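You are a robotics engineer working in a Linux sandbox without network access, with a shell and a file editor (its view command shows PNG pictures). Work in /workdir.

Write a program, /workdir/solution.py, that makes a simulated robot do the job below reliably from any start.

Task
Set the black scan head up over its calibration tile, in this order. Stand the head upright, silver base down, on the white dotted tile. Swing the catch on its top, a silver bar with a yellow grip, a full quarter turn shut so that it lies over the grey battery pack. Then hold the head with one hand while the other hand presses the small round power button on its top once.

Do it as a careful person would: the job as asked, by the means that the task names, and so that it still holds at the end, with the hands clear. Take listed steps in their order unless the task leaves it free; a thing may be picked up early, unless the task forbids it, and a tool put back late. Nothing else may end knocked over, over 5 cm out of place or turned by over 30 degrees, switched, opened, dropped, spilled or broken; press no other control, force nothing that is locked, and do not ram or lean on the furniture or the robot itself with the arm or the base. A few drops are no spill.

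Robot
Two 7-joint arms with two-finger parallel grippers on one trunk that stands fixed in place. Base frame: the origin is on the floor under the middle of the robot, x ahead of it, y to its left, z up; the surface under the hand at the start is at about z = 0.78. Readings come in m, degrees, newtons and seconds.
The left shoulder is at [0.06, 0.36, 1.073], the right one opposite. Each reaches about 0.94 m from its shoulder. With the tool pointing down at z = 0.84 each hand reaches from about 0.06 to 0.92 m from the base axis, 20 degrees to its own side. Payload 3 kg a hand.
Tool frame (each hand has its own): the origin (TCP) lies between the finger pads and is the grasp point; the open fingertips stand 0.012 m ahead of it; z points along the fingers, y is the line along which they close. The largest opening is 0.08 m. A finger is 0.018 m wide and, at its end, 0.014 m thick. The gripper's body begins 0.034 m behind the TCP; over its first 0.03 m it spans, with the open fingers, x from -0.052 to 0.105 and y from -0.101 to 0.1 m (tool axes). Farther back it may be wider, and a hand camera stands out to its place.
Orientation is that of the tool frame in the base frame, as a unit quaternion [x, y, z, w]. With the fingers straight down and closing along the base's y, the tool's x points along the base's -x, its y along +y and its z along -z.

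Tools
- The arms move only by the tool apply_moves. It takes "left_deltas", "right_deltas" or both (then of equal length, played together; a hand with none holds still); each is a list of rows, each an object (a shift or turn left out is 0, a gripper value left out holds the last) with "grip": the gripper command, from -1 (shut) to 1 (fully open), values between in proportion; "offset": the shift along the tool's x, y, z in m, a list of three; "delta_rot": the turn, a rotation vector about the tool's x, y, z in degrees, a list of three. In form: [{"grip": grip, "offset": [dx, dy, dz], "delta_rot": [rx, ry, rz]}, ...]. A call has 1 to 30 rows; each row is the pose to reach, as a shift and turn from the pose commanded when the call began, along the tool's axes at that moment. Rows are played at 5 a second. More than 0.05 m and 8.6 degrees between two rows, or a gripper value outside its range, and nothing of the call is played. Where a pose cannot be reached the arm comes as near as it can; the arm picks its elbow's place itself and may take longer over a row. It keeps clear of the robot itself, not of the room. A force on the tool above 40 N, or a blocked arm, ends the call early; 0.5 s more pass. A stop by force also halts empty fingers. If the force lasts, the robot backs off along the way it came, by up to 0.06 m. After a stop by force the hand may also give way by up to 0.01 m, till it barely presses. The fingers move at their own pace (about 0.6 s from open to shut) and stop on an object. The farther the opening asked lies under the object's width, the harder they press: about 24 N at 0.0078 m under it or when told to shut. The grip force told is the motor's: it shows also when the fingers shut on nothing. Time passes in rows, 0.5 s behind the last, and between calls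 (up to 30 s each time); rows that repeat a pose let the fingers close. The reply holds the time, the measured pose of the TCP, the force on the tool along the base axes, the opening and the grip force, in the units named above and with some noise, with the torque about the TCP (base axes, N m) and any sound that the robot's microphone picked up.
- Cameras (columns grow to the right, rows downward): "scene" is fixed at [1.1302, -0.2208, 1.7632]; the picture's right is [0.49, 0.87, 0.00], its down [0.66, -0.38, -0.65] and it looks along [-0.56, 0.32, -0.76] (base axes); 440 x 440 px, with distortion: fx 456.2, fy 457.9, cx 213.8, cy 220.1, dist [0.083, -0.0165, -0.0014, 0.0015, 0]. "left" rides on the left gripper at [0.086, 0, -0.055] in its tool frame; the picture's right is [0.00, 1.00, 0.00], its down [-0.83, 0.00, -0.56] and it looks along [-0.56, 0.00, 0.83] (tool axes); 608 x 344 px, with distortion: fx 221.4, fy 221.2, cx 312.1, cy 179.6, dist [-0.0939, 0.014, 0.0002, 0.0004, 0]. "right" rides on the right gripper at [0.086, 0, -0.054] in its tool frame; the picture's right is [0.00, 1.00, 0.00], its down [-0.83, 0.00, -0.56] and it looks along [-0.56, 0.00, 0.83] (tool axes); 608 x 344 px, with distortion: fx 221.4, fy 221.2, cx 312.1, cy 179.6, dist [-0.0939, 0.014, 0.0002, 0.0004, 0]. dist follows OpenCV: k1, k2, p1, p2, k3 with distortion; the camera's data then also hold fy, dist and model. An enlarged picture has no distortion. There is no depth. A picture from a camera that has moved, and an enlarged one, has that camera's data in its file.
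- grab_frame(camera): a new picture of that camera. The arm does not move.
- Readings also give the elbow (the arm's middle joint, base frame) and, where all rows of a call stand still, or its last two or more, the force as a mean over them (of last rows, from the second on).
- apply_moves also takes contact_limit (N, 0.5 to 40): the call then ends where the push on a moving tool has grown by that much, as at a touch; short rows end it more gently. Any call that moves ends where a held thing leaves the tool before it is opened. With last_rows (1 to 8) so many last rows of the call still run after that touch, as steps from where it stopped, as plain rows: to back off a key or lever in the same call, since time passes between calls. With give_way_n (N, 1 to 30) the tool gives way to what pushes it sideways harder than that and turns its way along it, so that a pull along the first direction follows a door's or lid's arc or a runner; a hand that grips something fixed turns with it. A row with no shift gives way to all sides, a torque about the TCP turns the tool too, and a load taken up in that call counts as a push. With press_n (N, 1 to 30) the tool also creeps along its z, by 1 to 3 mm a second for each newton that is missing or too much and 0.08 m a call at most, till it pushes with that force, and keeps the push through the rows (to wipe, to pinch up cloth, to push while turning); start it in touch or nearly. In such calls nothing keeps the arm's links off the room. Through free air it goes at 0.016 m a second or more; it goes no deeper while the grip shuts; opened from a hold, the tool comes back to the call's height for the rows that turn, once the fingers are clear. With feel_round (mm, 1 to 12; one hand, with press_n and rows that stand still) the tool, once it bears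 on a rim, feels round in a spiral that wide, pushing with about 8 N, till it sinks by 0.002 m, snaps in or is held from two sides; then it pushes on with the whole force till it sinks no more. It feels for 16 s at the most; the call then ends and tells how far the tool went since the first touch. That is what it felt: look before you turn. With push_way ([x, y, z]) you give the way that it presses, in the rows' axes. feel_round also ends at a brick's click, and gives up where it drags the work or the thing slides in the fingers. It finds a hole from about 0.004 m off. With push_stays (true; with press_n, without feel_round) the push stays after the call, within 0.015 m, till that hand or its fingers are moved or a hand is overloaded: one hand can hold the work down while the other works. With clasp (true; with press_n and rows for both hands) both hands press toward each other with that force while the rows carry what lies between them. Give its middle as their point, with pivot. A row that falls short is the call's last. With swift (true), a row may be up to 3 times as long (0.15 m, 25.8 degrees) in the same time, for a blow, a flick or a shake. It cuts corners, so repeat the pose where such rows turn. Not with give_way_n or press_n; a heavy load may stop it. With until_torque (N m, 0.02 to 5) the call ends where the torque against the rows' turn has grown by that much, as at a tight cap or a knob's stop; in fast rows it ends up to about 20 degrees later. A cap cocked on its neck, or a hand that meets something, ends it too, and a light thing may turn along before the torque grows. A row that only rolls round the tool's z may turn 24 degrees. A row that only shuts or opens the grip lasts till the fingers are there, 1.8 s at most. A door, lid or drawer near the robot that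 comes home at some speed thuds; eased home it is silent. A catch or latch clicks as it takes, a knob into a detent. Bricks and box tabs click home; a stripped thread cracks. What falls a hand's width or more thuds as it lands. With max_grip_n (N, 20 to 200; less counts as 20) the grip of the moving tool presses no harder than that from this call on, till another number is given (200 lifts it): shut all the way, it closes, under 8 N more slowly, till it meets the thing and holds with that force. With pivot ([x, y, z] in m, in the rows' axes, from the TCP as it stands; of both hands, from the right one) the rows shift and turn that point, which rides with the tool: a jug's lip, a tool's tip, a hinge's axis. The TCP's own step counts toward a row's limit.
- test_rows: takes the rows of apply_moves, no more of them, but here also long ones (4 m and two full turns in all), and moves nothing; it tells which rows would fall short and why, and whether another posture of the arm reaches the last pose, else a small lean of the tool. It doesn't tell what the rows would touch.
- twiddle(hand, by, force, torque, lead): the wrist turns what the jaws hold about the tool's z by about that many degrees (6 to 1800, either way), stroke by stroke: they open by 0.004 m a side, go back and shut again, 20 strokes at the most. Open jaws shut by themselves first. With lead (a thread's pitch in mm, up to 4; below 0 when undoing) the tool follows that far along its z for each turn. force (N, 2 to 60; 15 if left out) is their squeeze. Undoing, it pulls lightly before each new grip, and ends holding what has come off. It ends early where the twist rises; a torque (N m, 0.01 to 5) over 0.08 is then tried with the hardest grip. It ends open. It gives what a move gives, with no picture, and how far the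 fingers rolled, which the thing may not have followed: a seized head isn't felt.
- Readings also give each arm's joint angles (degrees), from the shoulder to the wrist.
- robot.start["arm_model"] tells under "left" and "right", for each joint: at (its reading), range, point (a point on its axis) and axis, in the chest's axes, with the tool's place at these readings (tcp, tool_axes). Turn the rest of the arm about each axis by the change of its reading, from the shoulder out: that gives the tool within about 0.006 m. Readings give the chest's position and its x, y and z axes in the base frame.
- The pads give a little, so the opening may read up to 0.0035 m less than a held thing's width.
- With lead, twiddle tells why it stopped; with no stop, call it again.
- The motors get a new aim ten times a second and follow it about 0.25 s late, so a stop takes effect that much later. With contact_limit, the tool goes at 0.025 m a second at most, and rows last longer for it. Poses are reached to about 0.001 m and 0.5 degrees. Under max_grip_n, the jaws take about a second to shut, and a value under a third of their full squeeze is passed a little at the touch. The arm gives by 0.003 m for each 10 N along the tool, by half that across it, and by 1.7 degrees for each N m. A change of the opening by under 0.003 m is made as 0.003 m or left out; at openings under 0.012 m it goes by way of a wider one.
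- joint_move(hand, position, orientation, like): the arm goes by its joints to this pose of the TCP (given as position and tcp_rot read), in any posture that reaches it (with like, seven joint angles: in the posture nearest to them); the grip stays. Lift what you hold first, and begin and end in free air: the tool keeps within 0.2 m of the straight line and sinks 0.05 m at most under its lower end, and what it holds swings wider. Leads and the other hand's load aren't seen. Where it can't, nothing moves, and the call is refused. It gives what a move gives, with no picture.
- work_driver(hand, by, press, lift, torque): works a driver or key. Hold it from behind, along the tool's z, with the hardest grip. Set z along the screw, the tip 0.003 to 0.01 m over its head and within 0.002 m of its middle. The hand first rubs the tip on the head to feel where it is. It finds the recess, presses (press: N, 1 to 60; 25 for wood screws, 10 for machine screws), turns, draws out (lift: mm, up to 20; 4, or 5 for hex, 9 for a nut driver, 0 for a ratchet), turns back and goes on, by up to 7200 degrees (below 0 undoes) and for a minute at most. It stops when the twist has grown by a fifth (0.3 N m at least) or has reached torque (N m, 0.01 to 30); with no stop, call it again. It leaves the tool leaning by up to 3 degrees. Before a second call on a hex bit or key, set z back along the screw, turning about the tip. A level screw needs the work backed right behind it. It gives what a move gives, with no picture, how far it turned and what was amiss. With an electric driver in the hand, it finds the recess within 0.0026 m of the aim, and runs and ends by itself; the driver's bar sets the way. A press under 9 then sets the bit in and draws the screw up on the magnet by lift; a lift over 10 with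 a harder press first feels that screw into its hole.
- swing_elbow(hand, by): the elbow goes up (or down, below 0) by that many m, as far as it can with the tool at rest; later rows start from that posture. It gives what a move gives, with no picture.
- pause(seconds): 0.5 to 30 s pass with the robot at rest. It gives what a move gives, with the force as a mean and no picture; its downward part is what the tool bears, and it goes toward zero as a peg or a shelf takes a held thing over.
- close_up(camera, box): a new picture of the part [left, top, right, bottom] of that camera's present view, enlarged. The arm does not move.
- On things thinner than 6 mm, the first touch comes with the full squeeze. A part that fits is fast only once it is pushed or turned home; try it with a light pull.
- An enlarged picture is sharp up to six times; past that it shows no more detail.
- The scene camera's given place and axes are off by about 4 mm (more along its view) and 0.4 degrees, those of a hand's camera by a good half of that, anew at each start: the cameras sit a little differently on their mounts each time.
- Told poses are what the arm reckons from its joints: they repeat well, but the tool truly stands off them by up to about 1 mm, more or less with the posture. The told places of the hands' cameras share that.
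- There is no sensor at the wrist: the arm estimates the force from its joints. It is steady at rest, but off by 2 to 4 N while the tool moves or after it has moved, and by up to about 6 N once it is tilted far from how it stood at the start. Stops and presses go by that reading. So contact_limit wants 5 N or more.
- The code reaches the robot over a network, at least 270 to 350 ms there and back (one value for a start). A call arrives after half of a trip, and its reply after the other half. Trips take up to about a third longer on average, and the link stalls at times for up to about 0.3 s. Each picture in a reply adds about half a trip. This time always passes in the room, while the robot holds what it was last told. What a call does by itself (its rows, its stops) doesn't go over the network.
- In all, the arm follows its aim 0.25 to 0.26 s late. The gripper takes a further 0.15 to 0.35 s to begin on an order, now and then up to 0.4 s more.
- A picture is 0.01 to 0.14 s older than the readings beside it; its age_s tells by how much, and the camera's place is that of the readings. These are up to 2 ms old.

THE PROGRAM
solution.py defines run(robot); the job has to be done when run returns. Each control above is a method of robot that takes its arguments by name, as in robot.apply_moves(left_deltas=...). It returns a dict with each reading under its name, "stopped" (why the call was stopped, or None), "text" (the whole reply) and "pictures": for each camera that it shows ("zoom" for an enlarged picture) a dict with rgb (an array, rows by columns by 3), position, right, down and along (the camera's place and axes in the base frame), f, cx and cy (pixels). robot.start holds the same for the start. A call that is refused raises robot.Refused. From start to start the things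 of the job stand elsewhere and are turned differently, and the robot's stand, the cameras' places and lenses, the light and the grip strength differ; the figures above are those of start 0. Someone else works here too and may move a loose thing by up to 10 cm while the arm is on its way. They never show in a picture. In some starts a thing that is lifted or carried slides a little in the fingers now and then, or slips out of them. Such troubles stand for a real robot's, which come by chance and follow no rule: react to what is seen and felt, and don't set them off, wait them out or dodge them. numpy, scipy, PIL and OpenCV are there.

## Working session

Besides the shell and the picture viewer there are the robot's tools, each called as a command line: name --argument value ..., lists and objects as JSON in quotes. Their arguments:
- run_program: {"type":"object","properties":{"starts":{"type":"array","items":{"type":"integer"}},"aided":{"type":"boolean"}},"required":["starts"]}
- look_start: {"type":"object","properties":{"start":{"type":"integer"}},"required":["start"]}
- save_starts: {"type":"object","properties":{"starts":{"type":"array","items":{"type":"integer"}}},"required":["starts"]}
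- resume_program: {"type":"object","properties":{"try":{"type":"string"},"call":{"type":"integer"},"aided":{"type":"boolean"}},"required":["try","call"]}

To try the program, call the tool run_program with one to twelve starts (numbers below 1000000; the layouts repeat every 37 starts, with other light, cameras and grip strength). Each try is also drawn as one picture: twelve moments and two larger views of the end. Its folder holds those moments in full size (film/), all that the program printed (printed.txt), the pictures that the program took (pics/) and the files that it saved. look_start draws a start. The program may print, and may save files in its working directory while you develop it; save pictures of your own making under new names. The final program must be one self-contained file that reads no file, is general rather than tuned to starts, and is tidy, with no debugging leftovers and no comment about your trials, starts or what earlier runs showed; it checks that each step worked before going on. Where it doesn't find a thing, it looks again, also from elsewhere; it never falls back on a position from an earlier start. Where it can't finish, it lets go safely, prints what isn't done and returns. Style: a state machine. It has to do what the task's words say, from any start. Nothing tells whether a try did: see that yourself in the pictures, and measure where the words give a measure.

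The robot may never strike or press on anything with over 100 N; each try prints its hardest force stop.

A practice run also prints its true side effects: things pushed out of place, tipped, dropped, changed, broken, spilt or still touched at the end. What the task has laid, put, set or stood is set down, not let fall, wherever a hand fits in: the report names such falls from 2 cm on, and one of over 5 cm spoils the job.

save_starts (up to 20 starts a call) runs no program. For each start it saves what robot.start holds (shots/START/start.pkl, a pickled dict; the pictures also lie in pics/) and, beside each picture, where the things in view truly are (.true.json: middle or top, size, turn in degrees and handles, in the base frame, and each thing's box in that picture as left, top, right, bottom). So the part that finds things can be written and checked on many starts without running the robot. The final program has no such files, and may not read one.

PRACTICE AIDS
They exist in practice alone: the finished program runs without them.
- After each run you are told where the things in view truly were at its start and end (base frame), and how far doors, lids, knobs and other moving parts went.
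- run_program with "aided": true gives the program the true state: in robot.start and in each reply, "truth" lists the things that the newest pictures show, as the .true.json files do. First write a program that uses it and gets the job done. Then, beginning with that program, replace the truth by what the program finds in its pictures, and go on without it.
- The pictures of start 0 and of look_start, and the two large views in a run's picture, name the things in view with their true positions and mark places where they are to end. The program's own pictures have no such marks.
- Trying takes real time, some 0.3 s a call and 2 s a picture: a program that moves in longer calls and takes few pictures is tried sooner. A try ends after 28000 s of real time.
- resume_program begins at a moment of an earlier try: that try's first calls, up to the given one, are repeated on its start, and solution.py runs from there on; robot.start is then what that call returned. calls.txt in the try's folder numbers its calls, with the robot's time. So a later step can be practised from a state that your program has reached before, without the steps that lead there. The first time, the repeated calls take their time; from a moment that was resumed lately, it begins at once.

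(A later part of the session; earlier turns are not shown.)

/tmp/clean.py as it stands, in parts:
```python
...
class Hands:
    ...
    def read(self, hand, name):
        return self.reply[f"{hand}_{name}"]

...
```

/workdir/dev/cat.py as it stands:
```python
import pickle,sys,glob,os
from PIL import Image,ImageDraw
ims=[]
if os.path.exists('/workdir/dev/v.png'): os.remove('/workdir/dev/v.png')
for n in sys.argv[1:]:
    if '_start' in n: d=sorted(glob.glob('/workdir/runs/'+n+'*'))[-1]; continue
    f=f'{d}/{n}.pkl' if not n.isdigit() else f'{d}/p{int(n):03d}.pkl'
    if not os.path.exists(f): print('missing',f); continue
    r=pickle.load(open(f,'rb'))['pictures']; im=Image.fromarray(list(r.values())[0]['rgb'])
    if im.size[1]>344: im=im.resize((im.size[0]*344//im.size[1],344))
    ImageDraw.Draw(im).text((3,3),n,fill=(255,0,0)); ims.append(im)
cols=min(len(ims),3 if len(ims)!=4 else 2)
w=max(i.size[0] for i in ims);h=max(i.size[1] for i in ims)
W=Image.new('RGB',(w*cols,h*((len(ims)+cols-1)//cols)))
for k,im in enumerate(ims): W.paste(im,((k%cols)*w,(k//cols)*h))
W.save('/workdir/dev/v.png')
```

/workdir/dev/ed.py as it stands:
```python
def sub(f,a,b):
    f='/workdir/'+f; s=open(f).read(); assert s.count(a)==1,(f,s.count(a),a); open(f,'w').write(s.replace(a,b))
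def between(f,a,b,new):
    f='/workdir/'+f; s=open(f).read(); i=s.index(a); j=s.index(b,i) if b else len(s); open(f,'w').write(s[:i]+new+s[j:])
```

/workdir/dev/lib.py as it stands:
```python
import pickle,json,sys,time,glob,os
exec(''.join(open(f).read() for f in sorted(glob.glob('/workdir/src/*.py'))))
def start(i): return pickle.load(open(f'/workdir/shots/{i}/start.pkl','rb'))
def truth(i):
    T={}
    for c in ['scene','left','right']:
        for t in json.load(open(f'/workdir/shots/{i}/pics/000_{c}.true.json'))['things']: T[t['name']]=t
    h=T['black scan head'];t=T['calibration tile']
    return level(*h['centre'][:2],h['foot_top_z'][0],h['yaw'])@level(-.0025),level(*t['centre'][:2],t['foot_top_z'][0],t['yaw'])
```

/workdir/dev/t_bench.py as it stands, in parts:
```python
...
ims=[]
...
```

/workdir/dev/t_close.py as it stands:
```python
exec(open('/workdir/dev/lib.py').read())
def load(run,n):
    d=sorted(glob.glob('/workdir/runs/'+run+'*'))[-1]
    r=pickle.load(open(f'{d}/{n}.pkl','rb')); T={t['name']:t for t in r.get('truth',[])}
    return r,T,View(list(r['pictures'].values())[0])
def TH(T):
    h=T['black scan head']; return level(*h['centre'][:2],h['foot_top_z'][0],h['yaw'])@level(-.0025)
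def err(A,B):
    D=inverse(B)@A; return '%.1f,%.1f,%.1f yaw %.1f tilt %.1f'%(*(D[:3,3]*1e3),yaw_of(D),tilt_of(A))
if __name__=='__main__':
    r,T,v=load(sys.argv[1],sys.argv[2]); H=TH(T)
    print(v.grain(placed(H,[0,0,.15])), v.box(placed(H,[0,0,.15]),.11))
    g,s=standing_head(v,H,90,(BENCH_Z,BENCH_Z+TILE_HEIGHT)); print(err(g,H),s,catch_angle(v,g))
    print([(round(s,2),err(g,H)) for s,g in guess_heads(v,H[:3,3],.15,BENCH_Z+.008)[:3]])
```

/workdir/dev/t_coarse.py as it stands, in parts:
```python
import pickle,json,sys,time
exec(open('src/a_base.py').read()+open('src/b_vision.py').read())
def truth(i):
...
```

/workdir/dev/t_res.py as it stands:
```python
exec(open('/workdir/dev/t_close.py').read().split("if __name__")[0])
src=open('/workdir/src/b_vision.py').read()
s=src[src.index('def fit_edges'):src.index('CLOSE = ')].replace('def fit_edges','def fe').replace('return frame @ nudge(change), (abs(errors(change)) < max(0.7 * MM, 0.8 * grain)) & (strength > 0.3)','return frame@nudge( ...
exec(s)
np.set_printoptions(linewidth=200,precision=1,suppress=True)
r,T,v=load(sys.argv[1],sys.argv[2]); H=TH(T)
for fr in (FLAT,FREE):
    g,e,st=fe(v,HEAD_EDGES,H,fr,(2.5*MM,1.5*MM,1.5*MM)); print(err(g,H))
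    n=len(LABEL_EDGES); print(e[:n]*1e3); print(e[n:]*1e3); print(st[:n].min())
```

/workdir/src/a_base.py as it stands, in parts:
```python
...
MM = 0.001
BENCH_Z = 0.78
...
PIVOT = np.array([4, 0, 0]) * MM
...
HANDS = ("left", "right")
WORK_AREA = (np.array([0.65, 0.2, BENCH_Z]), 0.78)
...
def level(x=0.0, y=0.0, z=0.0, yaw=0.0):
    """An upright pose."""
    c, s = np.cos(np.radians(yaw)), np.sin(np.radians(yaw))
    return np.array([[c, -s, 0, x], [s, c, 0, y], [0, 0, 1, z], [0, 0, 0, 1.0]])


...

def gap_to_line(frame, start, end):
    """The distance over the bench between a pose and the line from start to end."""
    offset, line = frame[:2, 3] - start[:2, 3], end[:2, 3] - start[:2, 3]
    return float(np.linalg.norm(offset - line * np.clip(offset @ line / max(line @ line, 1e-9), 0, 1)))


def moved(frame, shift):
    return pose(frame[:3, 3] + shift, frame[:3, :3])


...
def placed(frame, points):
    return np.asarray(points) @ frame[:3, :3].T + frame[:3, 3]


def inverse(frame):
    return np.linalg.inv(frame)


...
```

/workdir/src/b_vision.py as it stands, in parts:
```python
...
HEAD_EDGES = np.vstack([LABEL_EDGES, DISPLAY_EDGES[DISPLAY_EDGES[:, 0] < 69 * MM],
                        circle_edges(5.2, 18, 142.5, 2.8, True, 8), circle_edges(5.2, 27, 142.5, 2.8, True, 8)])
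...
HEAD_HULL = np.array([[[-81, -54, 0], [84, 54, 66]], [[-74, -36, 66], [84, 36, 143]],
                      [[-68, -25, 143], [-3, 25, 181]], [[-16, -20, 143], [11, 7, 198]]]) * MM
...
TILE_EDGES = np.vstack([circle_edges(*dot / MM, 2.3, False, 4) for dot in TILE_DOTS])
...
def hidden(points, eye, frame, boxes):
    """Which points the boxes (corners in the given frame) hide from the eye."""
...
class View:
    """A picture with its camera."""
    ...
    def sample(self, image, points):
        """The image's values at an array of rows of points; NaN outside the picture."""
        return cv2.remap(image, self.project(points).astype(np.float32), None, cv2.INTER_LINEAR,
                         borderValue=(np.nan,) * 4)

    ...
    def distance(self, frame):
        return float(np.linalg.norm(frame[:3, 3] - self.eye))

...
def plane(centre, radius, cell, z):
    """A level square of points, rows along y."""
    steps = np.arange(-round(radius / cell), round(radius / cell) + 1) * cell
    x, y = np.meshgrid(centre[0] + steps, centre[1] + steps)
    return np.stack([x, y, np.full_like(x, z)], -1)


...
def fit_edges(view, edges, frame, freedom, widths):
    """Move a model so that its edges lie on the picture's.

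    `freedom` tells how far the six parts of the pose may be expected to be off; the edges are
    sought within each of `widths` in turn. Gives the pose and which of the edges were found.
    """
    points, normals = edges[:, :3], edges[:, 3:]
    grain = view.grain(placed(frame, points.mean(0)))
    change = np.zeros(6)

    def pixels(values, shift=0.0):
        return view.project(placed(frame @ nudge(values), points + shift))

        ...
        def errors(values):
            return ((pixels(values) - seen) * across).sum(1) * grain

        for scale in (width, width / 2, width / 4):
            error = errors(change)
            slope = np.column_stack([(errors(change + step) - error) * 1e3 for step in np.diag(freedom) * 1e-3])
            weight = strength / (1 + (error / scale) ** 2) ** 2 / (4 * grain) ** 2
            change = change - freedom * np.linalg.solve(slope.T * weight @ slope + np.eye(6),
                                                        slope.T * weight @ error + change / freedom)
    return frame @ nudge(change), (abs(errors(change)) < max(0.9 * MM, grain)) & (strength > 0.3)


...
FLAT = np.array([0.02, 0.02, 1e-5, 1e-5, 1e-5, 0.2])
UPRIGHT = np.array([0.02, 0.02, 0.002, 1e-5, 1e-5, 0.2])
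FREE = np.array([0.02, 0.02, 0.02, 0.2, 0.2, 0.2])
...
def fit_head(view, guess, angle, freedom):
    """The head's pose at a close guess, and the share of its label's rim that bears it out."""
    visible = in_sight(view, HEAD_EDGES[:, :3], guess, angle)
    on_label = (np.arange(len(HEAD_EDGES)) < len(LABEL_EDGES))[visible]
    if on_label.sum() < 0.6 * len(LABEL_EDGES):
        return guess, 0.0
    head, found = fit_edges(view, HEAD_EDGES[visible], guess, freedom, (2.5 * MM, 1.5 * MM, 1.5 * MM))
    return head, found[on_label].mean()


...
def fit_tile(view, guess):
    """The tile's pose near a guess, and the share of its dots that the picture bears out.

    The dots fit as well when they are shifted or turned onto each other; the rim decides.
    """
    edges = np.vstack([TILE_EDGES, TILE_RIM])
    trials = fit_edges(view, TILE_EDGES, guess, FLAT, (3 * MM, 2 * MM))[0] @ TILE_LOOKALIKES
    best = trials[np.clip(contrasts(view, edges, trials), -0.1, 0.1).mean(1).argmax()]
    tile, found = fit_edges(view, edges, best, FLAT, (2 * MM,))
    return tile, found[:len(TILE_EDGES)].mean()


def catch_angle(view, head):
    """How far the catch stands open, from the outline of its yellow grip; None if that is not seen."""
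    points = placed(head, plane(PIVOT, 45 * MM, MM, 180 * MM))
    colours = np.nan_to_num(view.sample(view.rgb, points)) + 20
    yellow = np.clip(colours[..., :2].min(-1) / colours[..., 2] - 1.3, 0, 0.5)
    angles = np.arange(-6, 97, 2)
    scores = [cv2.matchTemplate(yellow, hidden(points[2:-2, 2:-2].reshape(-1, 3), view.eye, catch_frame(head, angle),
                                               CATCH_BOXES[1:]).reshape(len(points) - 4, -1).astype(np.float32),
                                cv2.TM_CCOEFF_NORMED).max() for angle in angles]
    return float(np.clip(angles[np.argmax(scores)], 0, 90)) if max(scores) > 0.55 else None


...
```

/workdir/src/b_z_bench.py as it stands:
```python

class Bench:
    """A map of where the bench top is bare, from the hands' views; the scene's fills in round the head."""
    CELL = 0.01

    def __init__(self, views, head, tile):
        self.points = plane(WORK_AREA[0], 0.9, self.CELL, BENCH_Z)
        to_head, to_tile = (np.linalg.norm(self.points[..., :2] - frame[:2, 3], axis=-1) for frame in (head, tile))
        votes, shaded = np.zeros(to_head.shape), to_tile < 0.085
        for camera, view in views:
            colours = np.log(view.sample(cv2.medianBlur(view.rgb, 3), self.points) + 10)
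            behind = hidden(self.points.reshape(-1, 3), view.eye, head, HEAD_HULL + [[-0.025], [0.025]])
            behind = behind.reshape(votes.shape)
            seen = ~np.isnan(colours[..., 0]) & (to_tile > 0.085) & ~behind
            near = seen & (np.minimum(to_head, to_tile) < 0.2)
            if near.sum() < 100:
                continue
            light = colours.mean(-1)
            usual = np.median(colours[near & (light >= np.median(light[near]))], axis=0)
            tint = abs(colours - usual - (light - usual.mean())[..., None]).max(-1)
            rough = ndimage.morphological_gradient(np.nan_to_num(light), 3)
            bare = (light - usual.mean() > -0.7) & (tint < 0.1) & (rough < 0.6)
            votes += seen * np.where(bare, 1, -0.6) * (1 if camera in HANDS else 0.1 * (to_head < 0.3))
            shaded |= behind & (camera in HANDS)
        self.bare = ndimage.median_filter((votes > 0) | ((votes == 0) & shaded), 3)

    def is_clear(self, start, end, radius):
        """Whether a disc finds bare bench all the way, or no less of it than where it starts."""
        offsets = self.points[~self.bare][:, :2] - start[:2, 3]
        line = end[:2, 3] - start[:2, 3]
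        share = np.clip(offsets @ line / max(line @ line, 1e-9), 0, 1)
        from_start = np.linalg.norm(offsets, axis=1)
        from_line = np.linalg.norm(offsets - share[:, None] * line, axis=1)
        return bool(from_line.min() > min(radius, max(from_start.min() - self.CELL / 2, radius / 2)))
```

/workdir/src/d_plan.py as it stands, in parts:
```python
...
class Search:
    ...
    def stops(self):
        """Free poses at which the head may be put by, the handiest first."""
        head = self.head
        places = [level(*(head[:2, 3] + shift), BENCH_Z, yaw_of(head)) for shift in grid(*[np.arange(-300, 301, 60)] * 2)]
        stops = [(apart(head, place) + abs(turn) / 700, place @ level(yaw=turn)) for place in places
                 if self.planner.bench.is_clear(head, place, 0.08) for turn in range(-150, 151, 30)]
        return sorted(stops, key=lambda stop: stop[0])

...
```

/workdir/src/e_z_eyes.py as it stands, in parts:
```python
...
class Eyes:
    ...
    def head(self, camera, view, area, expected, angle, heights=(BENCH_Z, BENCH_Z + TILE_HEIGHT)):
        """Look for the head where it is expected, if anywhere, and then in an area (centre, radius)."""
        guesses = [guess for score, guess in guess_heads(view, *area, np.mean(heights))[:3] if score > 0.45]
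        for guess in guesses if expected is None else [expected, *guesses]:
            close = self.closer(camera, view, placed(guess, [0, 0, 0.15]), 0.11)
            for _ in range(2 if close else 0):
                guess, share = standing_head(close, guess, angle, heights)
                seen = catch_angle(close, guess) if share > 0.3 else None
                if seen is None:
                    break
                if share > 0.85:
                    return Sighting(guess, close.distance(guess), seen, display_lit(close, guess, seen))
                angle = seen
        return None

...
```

run_program --starts '[40,41,42,45]' --aided true

```text
start 40: the program ran to its end; ended at 225 s after 118 calls; force stops 0; side effects: calibration tile was pushed out of place; picture: runs/020_start40/film.png
truly, at the start (base frame, m): black scan head middle [0.387, 0.344, 0.868], turned 60.0 degrees; calibration tile middle [0.527, 0.894, 0.788], turned 179.0 degrees; pack catch lever middle [0.399, 0.339, 0.964], turned to 90.0 degrees (shut 0.0, open 90.0); scan head power button middle [0.395, 0.395, 0.923], slid to -0.0 (shut 0.0, open 0.002); battery pack middle [0.369, 0.311, 0.939], turned 60.0 degrees
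truly, at the end (base frame, m): black scan head middle [0.602, 0.412, 0.884], turned 10.0 degrees; calibration tile middle [0.597, 0.408, 0.788], turned -171.0 degrees; pack catch lever middle [0.592, 0.41, 0.98], turned to 0.0 degrees (shut 0.0, open 90.0); scan head power button middle [0.647, 0.438, 0.939], slid to -0.0 (shut 0.0, open 0.002); battery pack middle [0.565, 0.405, 0.955], turned 10.0 degrees; wire brush middle [0.67, 0.194, 0.8], turned -175.0 degrees; marker pen middle [0.7, 0.3, 0.789], turned -168.0 degrees; medium go gauge pin middle [0.855, 0.263, 0.817], turned -140.0 degrees; small go gauge pin middle [0.855, 0.21, 0.817], turned -120.0 degrees; large no-go gauge pin middle [0.855, 0.316, 0.817], turned -160.0 degrees; large go gauge pin middle [0.855, 0.37, 0.817], turned 180.0 degrees
truly, parts that move: pack catch lever turns from 0 (shut) to 90 (open) degrees: 90 at the start, -0 to 90 on the way, 0 at the end; scan head power button slides from 0 (shut) to 2 (open) mm: -0 at the start, -0 to 1.4 on the way, -0 at the end; reset button slides from 0 (shut) to 4 (open) mm: -0 at the start, -0 to -0 on the way, -0 at the end; hatch down button slides from 0 (shut) to 4 (open) mm: -0 at the start, -0 to -0 on the way, -0 at the end; emergency stop button slides from 0 (shut) to 8 (open) mm: 0 at the start, 0 to 0 on the way, 0 at the end; near clamp arm turns from 0 (shut) to 55 (open) degrees: -0.3 at the start, -0.3 to -0.3 on the way, -0.3 at the end
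push_tile: the left hand met something on its way
push_tile: the left hand met something on its way
Done: the head stands on the tile
Done: the catch is shut
Done: the power button was pressed
NOT done: the tile is in its place

start 41: the program ran to its end; ended at 203 s after 107 calls; force stops 0; side effects: none; picture: runs/020_start41/film.png
truly, at the start (base frame, m): black scan head middle [0.769, -0.042, 0.868], turned -14.0 degrees; calibration tile middle [0.882, 0.156, 0.788], turned -65.0 degrees; pack catch lever middle [0.768, -0.055, 0.964], turned to 90.0 degrees (shut 0.0, open 90.0); scan head power button middle [0.821, -0.036, 0.923], slid to -0.0 (shut 0.0, open 0.002)
truly, at the end (base frame, m): black scan head middle [0.885, 0.158, 0.884], turned -74.0 degrees; calibration tile middle [0.882, 0.157, 0.788], turned -73.0 degrees; pack catch lever middle [0.882, 0.168, 0.98], turned to 0.0 degrees (shut 0.0, open 90.0); scan head power button middle [0.917, 0.116, 0.939], slid to -0.0 (shut 0.0, open 0.002); battery pack middle [0.874, 0.194, 0.955], turned -74.0 degrees
truly, parts that move: pack catch lever turns from 0 (shut) to 90 (open) degrees: 90 at the start, -0 to 90 on the way, 0 at the end; scan head power button slides from 0 (shut) to 2 (open) mm: -0 at the start, -0 to 1.5 on the way, -0 at the end
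Done: the head stands on the tile
Done: the catch is shut
Done: the power button was pressed
Done: the tile is in its place

start 42: the program ran to its end; ended at 220 s after 118 calls; force stops 0; side effects: none; picture: runs/020_start42/film.png
truly, at the start (base frame, m): black scan head middle [0.646, 0.12, 0.868], turned 85.0 degrees; calibration tile middle [0.938, 0.095, 0.788], turned 136.0 degrees; pack catch lever middle [0.658, 0.12, 0.964], turned to 90.0 degrees (shut 0.0, open 90.0); scan head power button middle [0.631, 0.169, 0.923], slid to -0.0 (shut 0.0, open 0.002); battery pack middle [0.643, 0.082, 0.939], turned 85.0 degrees
truly, at the end (base frame, m): black scan head middle [0.941, 0.095, 0.884], turned 66.0 degrees; calibration tile middle [0.939, 0.093, 0.788], turned 156.0 degrees; pack catch lever middle [0.936, 0.085, 0.98], turned to 0.0 degrees (shut 0.0, open 90.0); scan head power button middle [0.943, 0.148, 0.939], slid to -0.0 (shut 0.0, open 0.002); battery pack middle [0.926, 0.061, 0.955], turned 66.0 degrees
truly, parts that move: pack catch lever turns from 0 (shut) to 90 (open) degrees: 90 at the start, -0 to 90 on the way, 0 at the end; scan head power button slides from 0 (shut) to 2 (open) mm: -0 at the start, -0 to 1.5 on the way, -0 at the end; emergency stop button slides from 0 (shut) to 8 (open) mm: 0 at the start, 0 to 0 on the way, 0 at the end; reset button slides from 0 (shut) to 4 (open) mm: -0 at the start, -0 to -0 on the way, -0 at the end; near clamp lever turns from 0 (shut) to 90 (open) degrees: 0 at the start, 0 to 0 on the way, 0 at the end; far clamp lever turns from 0 (shut) to 90 (open) degrees: 0 at the start, 0 to 0 on the way, 0 at the end
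Done: the head stands on the tile
Done: the catch is shut
Done: the power button was pressed
Done: the tile is in its place

start 45: the program ran to its end; ended at 192 s after 136 calls; force stops 0; side effects: none; picture: runs/020_start45/film.png
truly, at the start (base frame, m): black scan head middle [0.641, 0.103, 0.868], turned 19.0 degrees; calibration tile middle [0.771, 0.268, 0.788], turned 28.0 degrees; pack catch lever middle [0.646, 0.092, 0.964], turned to 90.0 degrees (shut 0.0, open 90.0); scan head power button middle [0.68, 0.137, 0.923], slid to -0.0 (shut 0.0, open 0.002); battery pack middle [0.605, 0.09, 0.939], turned 19.0 degrees
truly, at the end (base frame, m): black scan head middle [0.641, 0.103, 0.868], turned 19.0 degrees; calibration tile middle [0.771, 0.268, 0.788], turned 28.0 degrees; pack catch lever middle [0.646, 0.092, 0.964], turned to 90.0 degrees (shut 0.0, open 90.0); scan head power button middle [0.68, 0.137, 0.923], slid to -0.0 (shut 0.0, open 0.002); battery pack middle [0.605, 0.09, 0.939], turned 19.0 degrees
truly, parts that move: pack catch lever turns from 0 (shut) to 90 (open) degrees: 90 at the start, 90 to 90 on the way, 90 at the end; scan head power button slides from 0 (shut) to 2 (open) mm: -0 at the start, -0 to -0 on the way, -0 at the end
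carry_head: the head is not to be seen where it should be
carry_head: the head is not to be seen where it should be
carry_head: the head is not to be seen where it should be
carry_head: the head is not to be seen where it should be
slide_head: the head is not to be seen where it should be
slide_head: the head is not to be seen where it should be
carry_head: the head is not to be seen where it should be
carry_head: the head is not to be seen where it should be
slide_head: the head is not to be seen where it should be
slide_head: the head is not to be seen where it should be
NOT done: the head stands on the tile
NOT done: the catch is shut
NOT done: the power button was pressed
Done: the tile is in its place
```

```bash
cd /workdir; cat > dev/raw.py <<'E'
import re,sys,glob
d=sorted(glob.glob('/workdir/runs/'+sys.argv[1]+'*'))[-1]; a,b=int(sys.argv[2]),int(sys.argv[3]); on=False
for l in open(d+'/raw.txt').read().split('\n'):
    m=re.match(r'(\d+) ',l)
    if m: on=a<=int(m.group(1))<=b
    if on: print(re.sub(r"position |ft_force |joint angles |grip_force |opening |stopped=None|apply_moves|_deltas","",re.sub(r"[()',]","",l))[:130],end='\n' if not m else '')
E
tail -n 22 runs/020_start40/log.txt; python3 dev/raw.py 020_start40 98 118; head -12 runs/020_start45/log.txt; for s in 41 42; do grep -v held runs/020_start$s/log.txt | cut -c1-90; done; python3 dev/cat.py 020_start45 7 8 9 10
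```

```text
52   held True [ 10.   -0.8 127.2] tilt 0.4 ('-1,0,4 0.3', 1) 28.8
54   tile left None
56   tile right ('d1.03', '3,1,-0 -0.3')
57   held True [ 10.1  -0.2 127.3] tilt 0.1 ('-2,1,4 0.6', 1) 28.4
59   held True [  9.9  -0.8 127.7] tilt 0.1 ('-2,1,3 0.7', 1) 28.6
65   head left ('d0.32', '-3,0,0 0.8', 'tilt 0', 90.0, True) (0, 90.0)
66 shut_catch  t=114 real 153
70   head left ('d0.37', '1,-1,0 0.6', 'tilt 0', 90.0, True) (0, 90.0)
77   head left ('d0.37', '-2,1,0 0.5', 'tilt 0', 0.0, True) (0, -0.0)
78 press_button  t=137 real 180
83   head right ('d0.34', '1,-1,0 0.5', 'tilt 0', 0.0, True) (0, -0.0)
85   head right ('d0.28', '2,-1,0 0.3', 'tilt 0', 2.0, None) (0, -0.0)
99   head right ('d0.34', '1,-1,0 0.1', 'tilt 0', 0.0, False) (0, 0.0)
100 push_tile  t=183 real 231
105   TROUBLE the left hand met something on its way
105 recover  t=195 real 239
109 push_tile  t=205 real 246
114   TROUBLE the left hand met something on its way
114 recover  t=215 real 252
118 push_tile  t=225 real 260
118 recover  t=225 real 260
118 END head-tile -3,-3,16 -179.0 tile-home -75,488,-0 9.4 real 260
98  {right: 8}     [[0.4932 0.3931 1.021] [-0.3 -0.3 1.1] 0.0799 0.0 [65.3 58.0 1.1 46.7 -45.7 56.1 -104.1]]
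100  {right: 4}     [[0.4821 0.3165 1.1605] [1.2 -0.9 0.1] 0.0799 0.0 [75.3 29.4 -12.8 82.3 -74.4 48.4 -79.3]]
101 joint_move {hand: right}     [[0.4197 -0.3606 1.293] [0.8 0.1 -0.2] 0.0799 0.0 [0.4 -36.2 -9.0 122.6 17.6 90.7 -83.6]]
102 joint_move {hand: left}     [[0.6123 0.279 1.1599] [-0.6 2.5 -0.7] 0.0796 0.0 [88.2 44.6 -93.3 98.7 11.7 85.4 90.3]]
104  {left: 15}     [[0.6065 0.3182 0.8278] [0.0 1.5 -1.9] 0.0598 0.1 [74.1 59.3 -63.7 117.8 28.6 49.6 94.2]]
105  {left: 1 contact_limit: 8} stopped=stopped in row 1 left hand: the force on the tool changed by as much as was asked; the com    [[0.607 0.318 0.8221] [1.6 1.2 -1.9] 0.0598 0.1 [73.6 59.5 -63.0 117.6 29.0 49.1 94.2]]
106 joint_move {hand: right}     [[0.3608 -0.4693 1.3729] [1.9 1.3 -0.6] 0.0799 0.0 [-10.4 -34.0 -5.5 105.5 -3.1 108.4 4.1]]
107  {left: 2}     [[0.607 0.3181 0.8221] [0.7 2.2 -2.3] 0.0796 0.0 [73.6 59.6 -63.0 117.6 28.9 49.1 94.3]]
108  {left: 15}     [[0.615 0.2581 1.0146] [1.5 0.5 -1.3] 0.0796 0.0 [85.9 48.8 -80.9 109.0 17.0 71.4 96.5]]
109  {left: 4}     [[0.6147 0.2576 1.1604] [0.7 1.4 -0.4] 0.0796 0.1 [87.5 42.7 -90.1 96.0 9.9 87.2 93.4]]
110 joint_move {hand: right}     [[0.4197 -0.3595 1.2928] [-0.9 -1.7 -1.5] 0.0799 0.0 [0.3 -36.1 -8.8 122.6 17.5 90.8 -83.7]]
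111 joint_move {hand: left}     [[0.6128 0.2784 1.16] [2.0 1.1 -0.1] 0.0796 0.0 [87.9 44.6 -93.0 98.3 11.6 85.8 90.3]]
113  {left: 15}     [[0.6073 0.3184 0.8277] [2.6 0.7 -1.6] 0.0598 0.0 [73.9 59.3 -63.6 117.7 28.5 49.7 94.3]]
114  {left: 1 contact_limit: 8} stopped=stopped in row 1 left hand: the force on the tool changed by as much as was asked; the com    [[0.6077 0.3191 0.821] [0.8 1.7 0.0] 0.0598 0.1 [73.2 59.4 -62.7 117.6 29.0 48.8 94.1]]
115 joint_move {hand: right}     [[0.3598 -0.4695 1.3731] [0.4 1.2 -0.3] 0.0799 0.2 [-10.8 -34.0 -5.2 105.5 -3.1 108.4 4.0]]
116  {left: 2}     [[0.6076 0.3189 0.821] [0.6 0.7 -1.7] 0.0796 0.0 [73.3 59.5 -62.8 117.6 29.0 48.9 94.2]]
117  {left: 15}     [[0.6157 0.2581 1.015] [1.3 1.9 -1.5] 0.0796 0.1 [85.8 48.7 -80.9 109.0 17.1 71.4 96.4]]
118  {left: 4}     [[0.6152 0.2578 1.1601] [1.1 2.0 -1.9] 0.0796 0.0 [87.4 42.9 -90.2 95.9 10.0 87.2 93.7]]

0 survey  t=0 real 0
1   tile left ('d0.66', '-1,-1,0 -0.2')
2   tile right ('d0.80', '-1,6,-0 -0.4')
3   head left ('d0.64', '-0,-4,0 0.9', 'tilt 0', 90.0, True) (0, 90.0)
3 carry_head left t=0 real 7
8   head left None (0, 90.0)
8   TROUBLE the head is not to be seen where it should be
8 recover  t=10 real 17
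10 survey  t=17 real 22
14   tile left ('d0.52', '1,0,0 0.0')
16   tile right None
17   head left ('d0.47', '1,-1,0 0.8', 'tilt 0', 90.0, True) (0, 90.0)
0 survey  t=0 real 0
1   tile left ('d0.72', '5,6,0 0.2')
2   tile right ('d0.82', '1,-0,0 0.1')
3   head left ('d0.70', '8,-2,0 0.3', 'tilt 0', 90.0, None) (0, 90.0)
3 slide_head right t=0 real 9
8   head right ('d0.33', '0,0,0 0.1', 'tilt 0', 90.0, True) (0, 90.0)
10   head right ('d0.27', '0,0,0 0.0', 'tilt 0', 60.0, None) (0, 90.0)
17   head right ('d0.34', '1,0,0 -0.1', 'tilt 0', 90.0, True) (0, 90.0)
18 drag_tile left t=33 real 44
24   tile left ('d0.33', '-1,-0,0 0.2')
32   tile left ('d0.32', '-1,-1,0 0.5')
33 carry_head right t=63 real 82
38   head right ('d0.32', '1,-2,0 -0.3', 'tilt 0', 90.0, True) (0, 90.0)
40   head right ('d0.26', '2,-1,0 -0.1', 'tilt 0', 90.0, True) (0, 90.0)
47   tile right ('d0.31', '1,-1,0 0.6')
56   head right ('d0.32', '2,-2,0 -0.3', 'tilt 0', 90.0, True) (0, 90.0)
57 shut_catch  t=104 real 138
62   head left ('d0.35', '2,2,0 -0.4', 'tilt 0', 90.0, True) (0, 90.0)
69   head left ('d0.34', '2,-1,0 -0.2', 'tilt 0', 0.0, True) (0, -0.0)
70 press_button  t=132 real 169
74   head left ('d0.34', '1,1,0 0.2', 'tilt 0', 0.0, True) (0, -0.0)
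76   head left ('d0.28', '2,1,0 0.3', 'tilt 0', 0.0, None) (0, -0.0)
90   head left ('d0.34', '1,1,0 0.2', 'tilt 0', 2.0, False) (0, 0.0)
91 push_tile  t=174 real 216
96   NEAR forearm left -0.044
97 survey  t=195 real 231
102   tile left None
104   tile right None
106   tile scene None
107   head left ('d0.49', '2,6,0 -0.2', 'tilt 0', 0.0, False) (0, 0.0)
107 recover  t=195 real 244
107 END head-tile -3,3,16 -1.0 tile-home -0,0,-0 -8.2 real 244
0 survey  t=0 real 0
1   tile left ('d0.81', '9,3,-0 0.3')
2   tile right ('d0.75', '0,1,0 0.3')
3   head left ('d0.63', '3,4,0 0.5', 'tilt 0', 84.0, True) (0, 90.0)
3 carry_head left t=0 real 13
8   head left ('d0.33', '-2,0,0 0.3', 'tilt 0', 86.0, True) (0, 90.0)
10   head left ('d0.26', '-2,-0,0 0.4', 'tilt 0', 90.0, True) (0, 90.0)
23   head left ('d0.32', '-2,-0,0 0.7', 'tilt 0', 90.0, True) (0, 90.0)
24 drag_tile left t=45 real 67
29   tile left ('d0.34', '-2,0,0 0.1')
31   LOW forearm left 0.825
32   LOW forearm left 0.822
33   LOW forearm left 0.819
34   LOW forearm left 0.839
37   tile left ('d0.33', '-3,-0,0 -0.5')
38 carry_head left t=74 real 103
43   head left ('d0.32', '-2,-0,0 0.7', 'tilt 0', 90.0, True) (0, 90.0)
45   head left ('d0.26', '-2,-0,0 0.7', 'tilt 0', 90.0, True) (0, 90.0)
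52   tile left None
54   tile right None
56   tile scene ('d1.04', '-7,2,-0 -0.6')
65   head left ('d0.32', '-2,-0,0 0.3', 'tilt 0', 90.0, True) (0, 90.0)
66 shut_catch  t=119 real 165
70   head left ('d0.34', '1,2,0 0.6', 'tilt 0', 90.0, True) (0, 90.0)
77   head left ('d0.34', '4,-0,0 0.7', 'tilt 0', 2.0, True) (0, -0.0)
78 press_button  t=142 real 194
83   head right ('d0.34', '1,2,0 0.8', 'tilt 0', 0.0, True) (0, -0.0)
85   head right ('d0.28', '2,1,0 0.7', 'tilt 0', 0.0, None) (0, -0.0)
99   head right ('d0.34', '0,2,0 0.4', 'tilt 0', 0.0, False) (0, -0.0)
100 push_tile  t=187 real 239
106   NEAR forearm left -0.058
107   NEAR forearm left -0.060
108 survey  t=212 real 257
113   tile left None
115   tile right None
117   tile scene None
118   head left ('d0.49', '3,5,0 0.8', 'tilt 0', 4.0, False) (0, 0.0)
118 recover  t=212 real 268
118 END head-tile -1,-0,16 -90.0 tile-home 0,1,-0 19.9 real 268
missing /workdir/runs/020_start45/p007.pkl
missing /workdir/runs/020_start45/p009.pkl
missing /workdir/runs/020_start45/p010.pkl
```

View /workdir/dev/v.png

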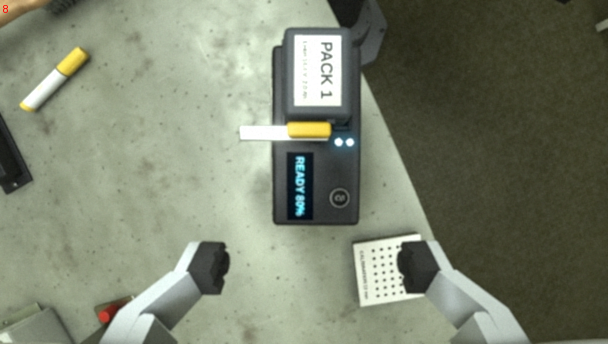

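```bash
cd /workdir; python3 dev/t_close.py 020_start45 p008; python3 dev/t_res.py 020_start45 p008; cat dev/t_bench.py
```

```text
0.0007808296515774768 [67, 0, 565, 282]
-0.8,-0.1,0.0 yaw 0.6 tilt 0.0 0.8055555555555556 90.0
[(np.float32(1.06), '0.2,-0.3,8.0 yaw -1.0 tilt 0.0'), (np.float32(0.55), '59.2,28.7,8.0 yaw -157.0 tilt 0.0'), (np.float32(0.4), '-170.9,-50.8,8.0 yaw 59.0 tilt 0.0')]
exec(open('/workdir/dev/lib.py').read())
from PIL import Image
ims=[]
for i in range(37):
    s=start(i); H,T=truth(i); V=[View(s['pictures'][h]) for h in HANDS]; B=Bench([(c,View(p)) for c,p in s['pictures'].items()],H,T)
    im=np.nan_to_num(V[0].sample(V[0].rgb,B.points))*0.6
    im[B.bare]+=[0,100,0]
    for F,c in((H,(255,0,0)),(T,(0,0,255))): cv2.circle(im,(int((F[0,3]+0.25)*100),int((F[1,3]+0.7)*100)),5,c,1)
    im=np.ascontiguousarray(im[::-1,40:].clip(0,255).astype(np.uint8)); cv2.putText(im,str(i),(2,14),0,0.5,(255,255,0)); ims.append(im)
ims+=[ims[0]*0]*3
Image.fromarray(np.vstack([np.hstack(ims[k:k+10]) for k in range(0,40,10)])).save('dev/v.png')Traceback (most recent call last):
  File "/workdir/dev/t_res.py", line 8, in <module>
    g,e,st=fe(v,HEAD_EDGES,H,fr,(2.5*MM,1.5*MM,1.5*MM)); print(err(g,H))
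    ^^^^^^
ValueError: not enough values to unpack (expected 3, got 2)
```

```bash
cd /workdir; sed -i 's/max(0.7 \* MM, 0.8 \* grain)/max(0.9 * MM, grain)/; s/for fr in (FLAT,FREE)/for fr in (UPRIGHT,FREE)/' dev/t_res.py; python3 dev/t_res.py 020_start45 p008; python3 - <<'E'
import re
s=open('/workdir/dev/t_bench.py').read()
s=s.replace("range(37)","(3,5,8,16,20,23,26,29,30,31)").replace("im=np.ascontiguousarray(im[::-1,40:].clip(0,255).astype(np.uint8));","im=cv2.resize(np.ascontiguousarray(im[::-1,40:].clip(0,255).astype(np.uint8)),None,fx=2,fy=2,interpolation=0);").replace("ims+=[ims[0]*0]*3\n","").replace("k+10]) for k in range(0,40,10)","k+5]) for k in (0,5)")
open('/workdir/dev/t_bench2.py','w').write(s)
E
python3 dev/t_bench2.py
```

```text
-0.8,-0.1,1.1 yaw 0.6 tilt 0.0
[-0.5 -0.5 -0.5 -0.5 -0.5 -0.4 -0.5 -0.4 -0.5 -0.5 -0.5 -0.6 -0.6 -0.6 -0.6 -0.6 -0.6 -0.6 -0.6 -0.6 -0.3 -0.3 -0.5 -0.4 -0.4 -0.4 -0.4 -0.5 -0.5 -0.5 -0.5 -0.5 -0.5 -0.6 -0.6 -0.5 -0.6 -0.6 -0.5
 -0.5 -0.5 -0.4 -0.5 -0.5 -1.6 -1.6 -1.3 -1.3 -1.3 -1.3 -1.3 -1.4 -1.3 -1.3 -1.3 -1.3 -1.3 -1.3 -0.   0.  -0.   0.   0.1  0.   0.   0.   0.   0.   0.   0.   0.  -0. ]
[ 0.1  0.1  0.2  0.2  0.2  0.1  0.2  0.2  0.2  0.1  0.2  0.2  0.2  0.2  0.3  0.1 -0.  -0.1 -0.1  0.1  0.1  0.   0.   0.1  0.1  0.  -0.1  0.1  0.1  0.1  0.1  0.1  0.2  0.1  0.2  0.2  0.1  0.2  0.1
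  0.1 -0.   0.1  0.1  0.1  0.   0.1  0.1  0.1  0.   0.1  0.1  0.2 -0.  -0.1 -0.2 -0.2 -0.3 -0.3 -0.3 -0.3 -0.3 -0.3 -0.3 -0.3 -0.9 -0.7 -0.4 -0.  -0.3 -0.2 -0.6 -0.6 -0.8 -0.7 -0.5 -0.2  0.1  0.1
 -0.2 -0.4]
1.0
-1.8,0.2,4.1 yaw 0.7 tilt 0.6
[-0.1 -0.  -0.1 -0.1 -0.  -0.  -0.  -0.  -0.1 -0.1 -0.1 -0.1 -0.2 -0.2 -0.2 -0.2 -0.2 -0.2 -0.3 -0.3  0.   0.  -0.1 -0.1  0.  -0.  -0.  -0.  -0.  -0.  -0.1 -0.1 -0.2 -0.2 -0.2 -0.2 -0.1 -0.2 -0.1
 -0.1 -0.1 -0.1 -0.1 -0.1 -0.2 -0.2  0.   0.   0.   0.1  0.   0.   0.1  0.1  0.1  0.1  0.1  0.1  0.   0.  -0.   0.   0.1  0.   0.   0.1 -0.   0.  -0.   0.1  0.1  0. ]
[-0.1 -0.1 -0.1 -0.  -0.  -0.1 -0.   0.   0.  -0.  -0.   0.   0.   0.1  0.1 -0.1 -0.1 -0.3 -0.2  0.1 -0.1 -0.1 -0.1 -0.  -0.1 -0.1 -0.2  0.   0.   0.  -0.   0.   0.  -0.   0.1  0.   0.1  0.1  0.
 -0.  -0.1 -0.1  0.  -0.2 -0.1 -0.1 -0.  -0.1 -0.1 -0.   0.  -0.  -0.2 -0.2  0.2  0.1 -0.   0.   0.   0.   0.  -0.   0.1  0.  -0.6 -0.3  0.   0.2 -0.4 -0.5 -0.9 -0.7 -0.6 -0.2  0.   0.1 -0.1 -0.3
 -0.7 -0.8]
1.0
```

View /workdir/dev/v.png

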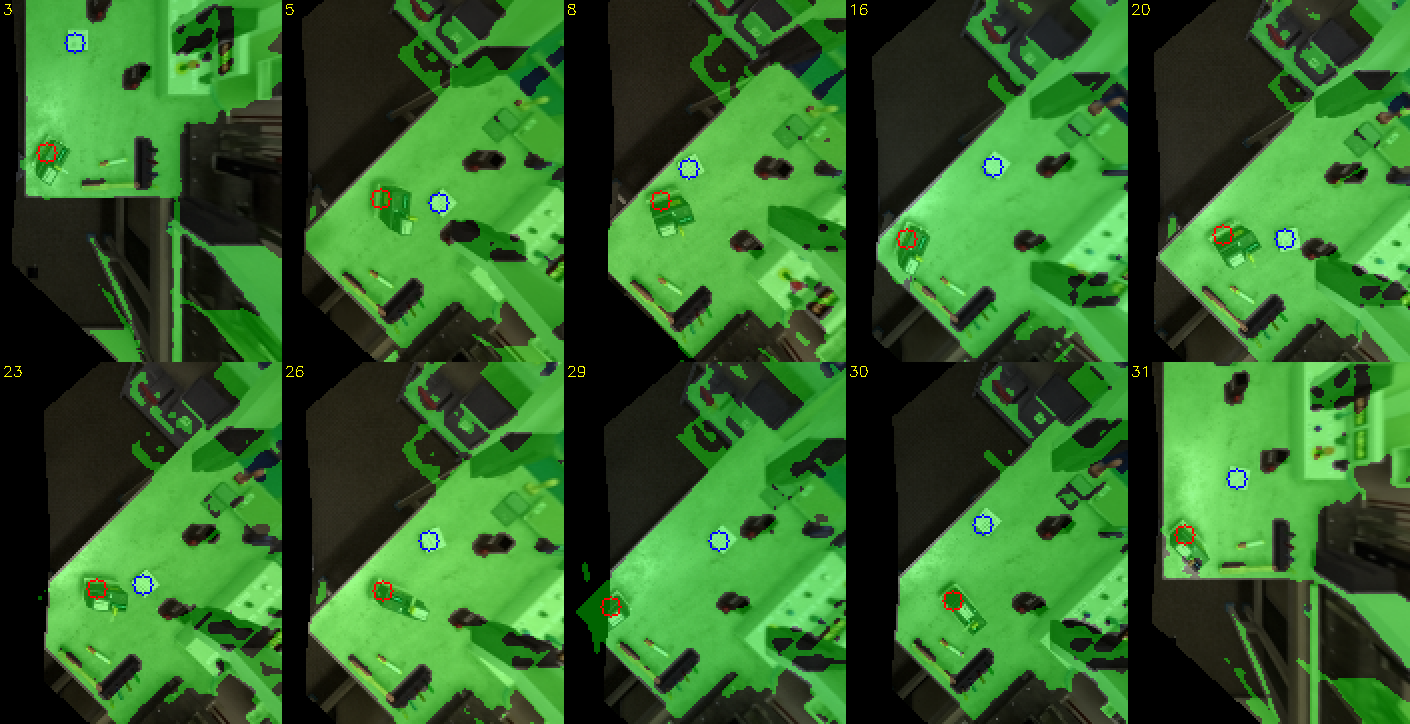

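```bash
cd /workdir; python3 - <<'E'
exec(open('/workdir/dev/ed.py').read())
f='src/b_vision.py'
sub(f,"sought within each of `widths` in turn. Gives the pose and which of the edges were found.","sought within each of `widths` in turn. Gives the pose and how far each edge stays off.")
sub(f,"(abs(errors(change)) < max(0.9 * MM, grain)) & (strength > 0.3)","np.where(strength > 0.3, abs(errors(change)), np.inf)")
sub(f,"    head, found = fit_edges(view, HEAD_EDGES[visible], guess, freedom, (2.5 * MM, 1.5 * MM, 1.5 * MM))\n    return head, found[on_label].mean()","    head, misses = fit_edges(view, HEAD_EDGES[visible], guess, freedom, (2.5 * MM, 1.5 * MM, 1.5 * MM))\n    return head, np.mean(misses[on_label] < 1.5 * MM)")
sub(f,"    tile, found = fit_edges(view, edges, best, FLAT, (2 * MM,))\n    return tile, found[:len(TILE_EDGES)].mean()","    tile, misses = fit_edges(view, edges, best, FLAT, (2 * MM,))\n    return tile, np.mean(misses[:len(TILE_EDGES)] < 1.1 * MM)")
sub(f,"0.02, 0.02, 0.002, 1e-5","0.02, 0.02, 0.005, 1e-5")
E
cat > dev/t_heads.py <<'E'
exec(open('/workdir/dev/t_close.py').read().split("if __name__")[0])
import re
rows=[]
for d in sorted(sum((glob.glob('/workdir/runs/'+a+'*') for a in sys.argv[1:]),[])):
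    for l in open(d+'/log.txt').read().split('\n')[:70]:
        m=re.match(r'(\d+)   head (\w+)',l)
        if not m: continue
        r=pickle.load(open(d+'/p%03d.pkl'%int(m.group(1)),'rb')); T={t['name']:t for t in r['truth']}; v=View(list(r['pictures'].values())[0])
        if 'black scan head' not in T or 'pack catch lever' not in T: continue
        H=TH(T); a=T['pack catch lever']['now']; out=[]
        for z in (0.002,0.005,0.01):
            UPRIGHT[2]=z
            g,s=fit_head(v,H@level(.001,.001,0,.5),a,UPRIGHT); D=inverse(H)@g; out+=[np.hypot(*D[:2,3])*1e3,D[2,3]*1e3,s]
        rows.append([v.distance(H),*out,abs((catch_angle(v,g) or 0)-a)])
        if out[5]<.9 or rows[-1][-1]>8: print(d[-11:],m.group(1),np.round(rows[-1],2))
R=np.array(rows); np.set_printoptions(precision=2,suppress=True,linewidth=150)
for sel in (R[:,0]<.4,R[:,0]>=.4): print(sel.sum(),'mean',abs(R[sel]).mean(0),'\n   max',abs(R[sel]).max(0))
E
python3 dev/t_heads.py 016 020
```

```text
016_start40 4 [ 0.58  3.17 -0.04  0.85  3.1  -0.26  0.85  2.88 -0.94  0.85 18.  ]
016_start40 62 [ 0.33  3.01  0.32  0.82  3.24  1.3   0.82  3.36  1.87  0.83 22.  ]
016_start40 67 [ 0.33  2.82  0.21  0.83  2.93  0.71  0.83  2.99  0.97  0.85 22.  ]
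016_start40 90 [ 0.32  2.52  0.29  0.86  2.67  1.04  0.86  2.73  1.4   0.86 22.  ]
016_start40 150 [1.19 1.41 0.   0.   1.41 0.   0.   1.41 0.   0.   0.  ]
016_start40 151 [1.19 1.41 0.   0.   1.41 0.   0.   1.41 0.   0.   0.  ]
016_start40 173 [0.32 3.13 0.11 0.82 3.2  0.4  0.82 3.25 0.63 0.82 0.  ]
016_start40 175 [0.26 2.46 0.84 0.83 2.44 1.18 0.82 2.45 1.23 0.83 0.  ]
020_start40 4 [ 0.58  3.16 -0.04  0.85  3.09 -0.28  0.85  2.89 -0.93  0.85 18.  ]
020_start40 65 [ 0.32  2.46  0.33  0.85  2.63  1.28  0.83  2.73  1.8   0.82 22.  ]
020_start41 3 [0.7  2.04 0.04 0.81 1.94 0.2  0.81 1.76 0.52 0.81 0.  ]
020_start41 10 [ 0.27  0.57  1.92  1.    0.49  2.24  1.    0.48  2.28  1.   34.  ]
020_start41 107 [ 0.49  2.64 -0.23  0.84  2.5  -0.99  0.84  2.89 -1.66  0.84  0.  ]
020_start42 8 [ 0.33  2.54  0.21  0.82  2.66  0.66  0.78  2.73  0.91  0.78 20.  ]
020_start42 10 [ 0.26  1.83  0.54  0.81  1.82  0.81  0.81  1.82  0.86  0.81 14.  ]
020_start42 43 [ 0.32  3.09  0.29  0.83  3.2   0.89  0.85  3.25  1.19  0.85 20.  ]
020_start45 3 [0.64 0.23 0.02 0.74 0.31 0.17 0.74 0.68 0.73 0.74 0.  ]
65 mean [0.32 1.92 0.72 0.96 1.8  1.7  0.98 1.77 2.   0.98 3.45] 
   max [ 0.4   4.18  2.43  1.    3.92  4.56  1.    3.84  5.91  1.   34.  ]
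19 mean [0.63 2.07 0.24 0.85 1.85 1.27 0.85 1.75 2.18 0.85 2.95] 
   max [ 1.19  5.2   0.47  1.    3.77  2.51  1.    2.89  4.07  1.   18.  ]
```

```bash
cd /workdir; python3 - <<'E'
exec(open('/workdir/dev/ed.py').read())
f='src/b_vision.py'
between(f,"def catch_angle(","    colours = np.nan_to_num(view.sample(view.rgb, points)) + 20",'''def catch_angle(view, head, known):
    """How far the catch stands open, from the outline of its yellow grip; None if that is not seen.

    A flat view tells too little to change what is known.
    """
    points = placed(head, plane(PIVOT, 45 * MM, MM, 180 * MM))
''')
sub(f,'''    return float(np.clip(angles[np.argmax(scores)], 0, 90)) if max(scores) > 0.55 else None
''','''    if max(scores) < 0.55:
        return None
    line = view.eye - points.mean((0, 1))
    return float(np.clip(angles[np.argmax(scores)], 0, 90)) if line[2] > 0.55 * np.linalg.norm(line) else known
''')
sub('src/e_z_eyes.py',"catch_angle(close, guess)","catch_angle(close, guess, angle)")
sub('dev/t_close.py',"catch_angle(v,g)","catch_angle(v,g,90)")
sub('dev/t_heads.py',"catch_angle(v,g)","catch_angle(v,g,a)")
open('/workdir/src/b_z_bench.py','w').write('''

class Bench:
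    """A map of where the bench top is bare, from the hands' views; the scene's fills in round the head."""
    CELL = 0.01

    def __init__(self, views, head, tile):
        points = plane(WORK_AREA[0], 0.9, self.CELL, BENCH_Z)
        to_head, to_tile = (np.linalg.norm(points[..., :2] - frame[:2, 3], axis=-1) for frame in (head, tile))
        votes, shaded = np.zeros(to_head.shape), to_tile < 0.095
        for camera, view in views:
            colours = np.log(view.sample(cv2.medianBlur(view.rgb, 3), points) + 10)
            behind = hidden(points.reshape(-1, 3), view.eye, head, HEAD_HULL + [[-0.025], [0.025]])
            behind = behind.reshape(votes.shape)
            seen = ~np.isnan(colours[..., 0]) & (to_tile > 0.095) & ~behind
            near = seen & (np.minimum(to_head, to_tile) < 0.2)
            if near.sum() < 100:
                continue
            light = np.nan_to_num(colours.mean(-1))
            usual = np.median(colours[near & (light >= np.median(light[near]))], axis=0)
            tint = abs(colours - usual - (light - usual.mean())[..., None]).max(-1)
            streak = light - ndimage.median_filter(light, 7) > 0.18
            bare = ((light - usual.mean() > -0.7) & (ndimage.morphological_gradient(light, 3) < 0.6)
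                    & ~ndimage.binary_dilation(seen & (streak | (tint > 0.1))))
            votes += seen * np.where(bare, 1, -0.6) * (1 if camera in HANDS else 0.1 * (to_head < 0.3))
            shaded |= behind & (camera in HANDS)
        bare = ndimage.median_filter((votes > 0) | ((votes == 0) & shaded), 3)
        parts = ndimage.label(ndimage.binary_opening(bare, iterations=3))[0]
        top = (parts == parts.flat[to_tile.argmin()]) & (np.minimum(to_head, to_tile) < 0.5)
        outline = cv2.fillConvexPoly(np.zeros(top.shape, np.uint8), cv2.convexHull(np.argwhere(top)[:, ::-1]), 1)
        self.not_bare = points[~bare][:, :2]
        self.things = points[~bare & ndimage.binary_erosion(outline, iterations=2)][:, :2]

    def is_bare(self, start, end, radius):
        """Whether a disc finds bare bench all the way, or no less of it than where it starts."""
        at_start = gaps_to_line(self.not_bare, start, start).min() - self.CELL / 2
        return bool(gaps_to_line(self.not_bare, start, end).min() > min(radius, max(at_start, radius / 2)))

    def is_free(self, start, end, radius):
        """Whether a disc meets no other thing on its way; it may pass beyond the bench's edge."""
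        return bool((gaps_to_line(self.things, start, end) > radius).all())
''')
between('src/a_base.py',"def gap_to_line(","def moved(",'''def gaps_to_line(points, start, end):
    """The distances of points on the bench from the line between two poses."""
    offsets, line = points - start[:2, 3], end[:2, 3] - start[:2, 3]
    return np.linalg.norm(offsets - np.clip(offsets @ line / max(line @ line, 1e-9), 0, 1)[..., None] * line, axis=-1)


def gap_to_line(frame, start, end):
    return float(gaps_to_line(frame[:2, 3], start, end))


''')
s=open('/workdir/src/d_plan.py').read().replace("is_clear","is_bare"); open('/workdir/src/d_plan.py','w').write(s)
open('/workdir/dev/t_bench2.py','w').write('''exec(open('/workdir/dev/lib.py').read())
from PIL import Image
ims=[]
P=plane(WORK_AREA[0],0.9,.01,BENCH_Z)
for i in map(int,sys.argv[1:]):
    s=start(i); H,T=truth(i); V=[View(s['pictures'][h]) for h in HANDS]; B=Bench([(c,View(p)) for c,p in s['pictures'].items()],H,T)
    im=np.nan_to_num(V[0].sample(V[0].rgb,P))*0.8
    for Q,c in ((B.not_bare,[0,0,120]),(B.things,[200,0,-120])):
        k=np.round((Q-P[0,0,:2])*100).astype(int); im[k[:,1],k[:,0]]+=c
    for F,c in((H,(255,0,0)),(T,(0,0,255))): cv2.circle(im,(int((F[0,3]+0.25)*100),int((F[1,3]+0.7)*100)),5,c,1)
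    im=cv2.resize(np.ascontiguousarray(im[::-1,40:-20].clip(0,255).astype(np.uint8)),None,fx=1.5,fy=1.5,interpolation=0); cv2.putText(im,str(i),(2,14),0,0.5,(255,255,0)); ims.append(im)
ims+=[ims[0]*0]*(-len(ims)%10)
Image.fromarray(np.vstack([np.hstack(ims[k:k+10]) for k in range(0,len(ims),10)])).save('dev/v.png')
''')
E
python3 dev/t_bench2.py $(seq 0 39)
```

```text
(no output)
```

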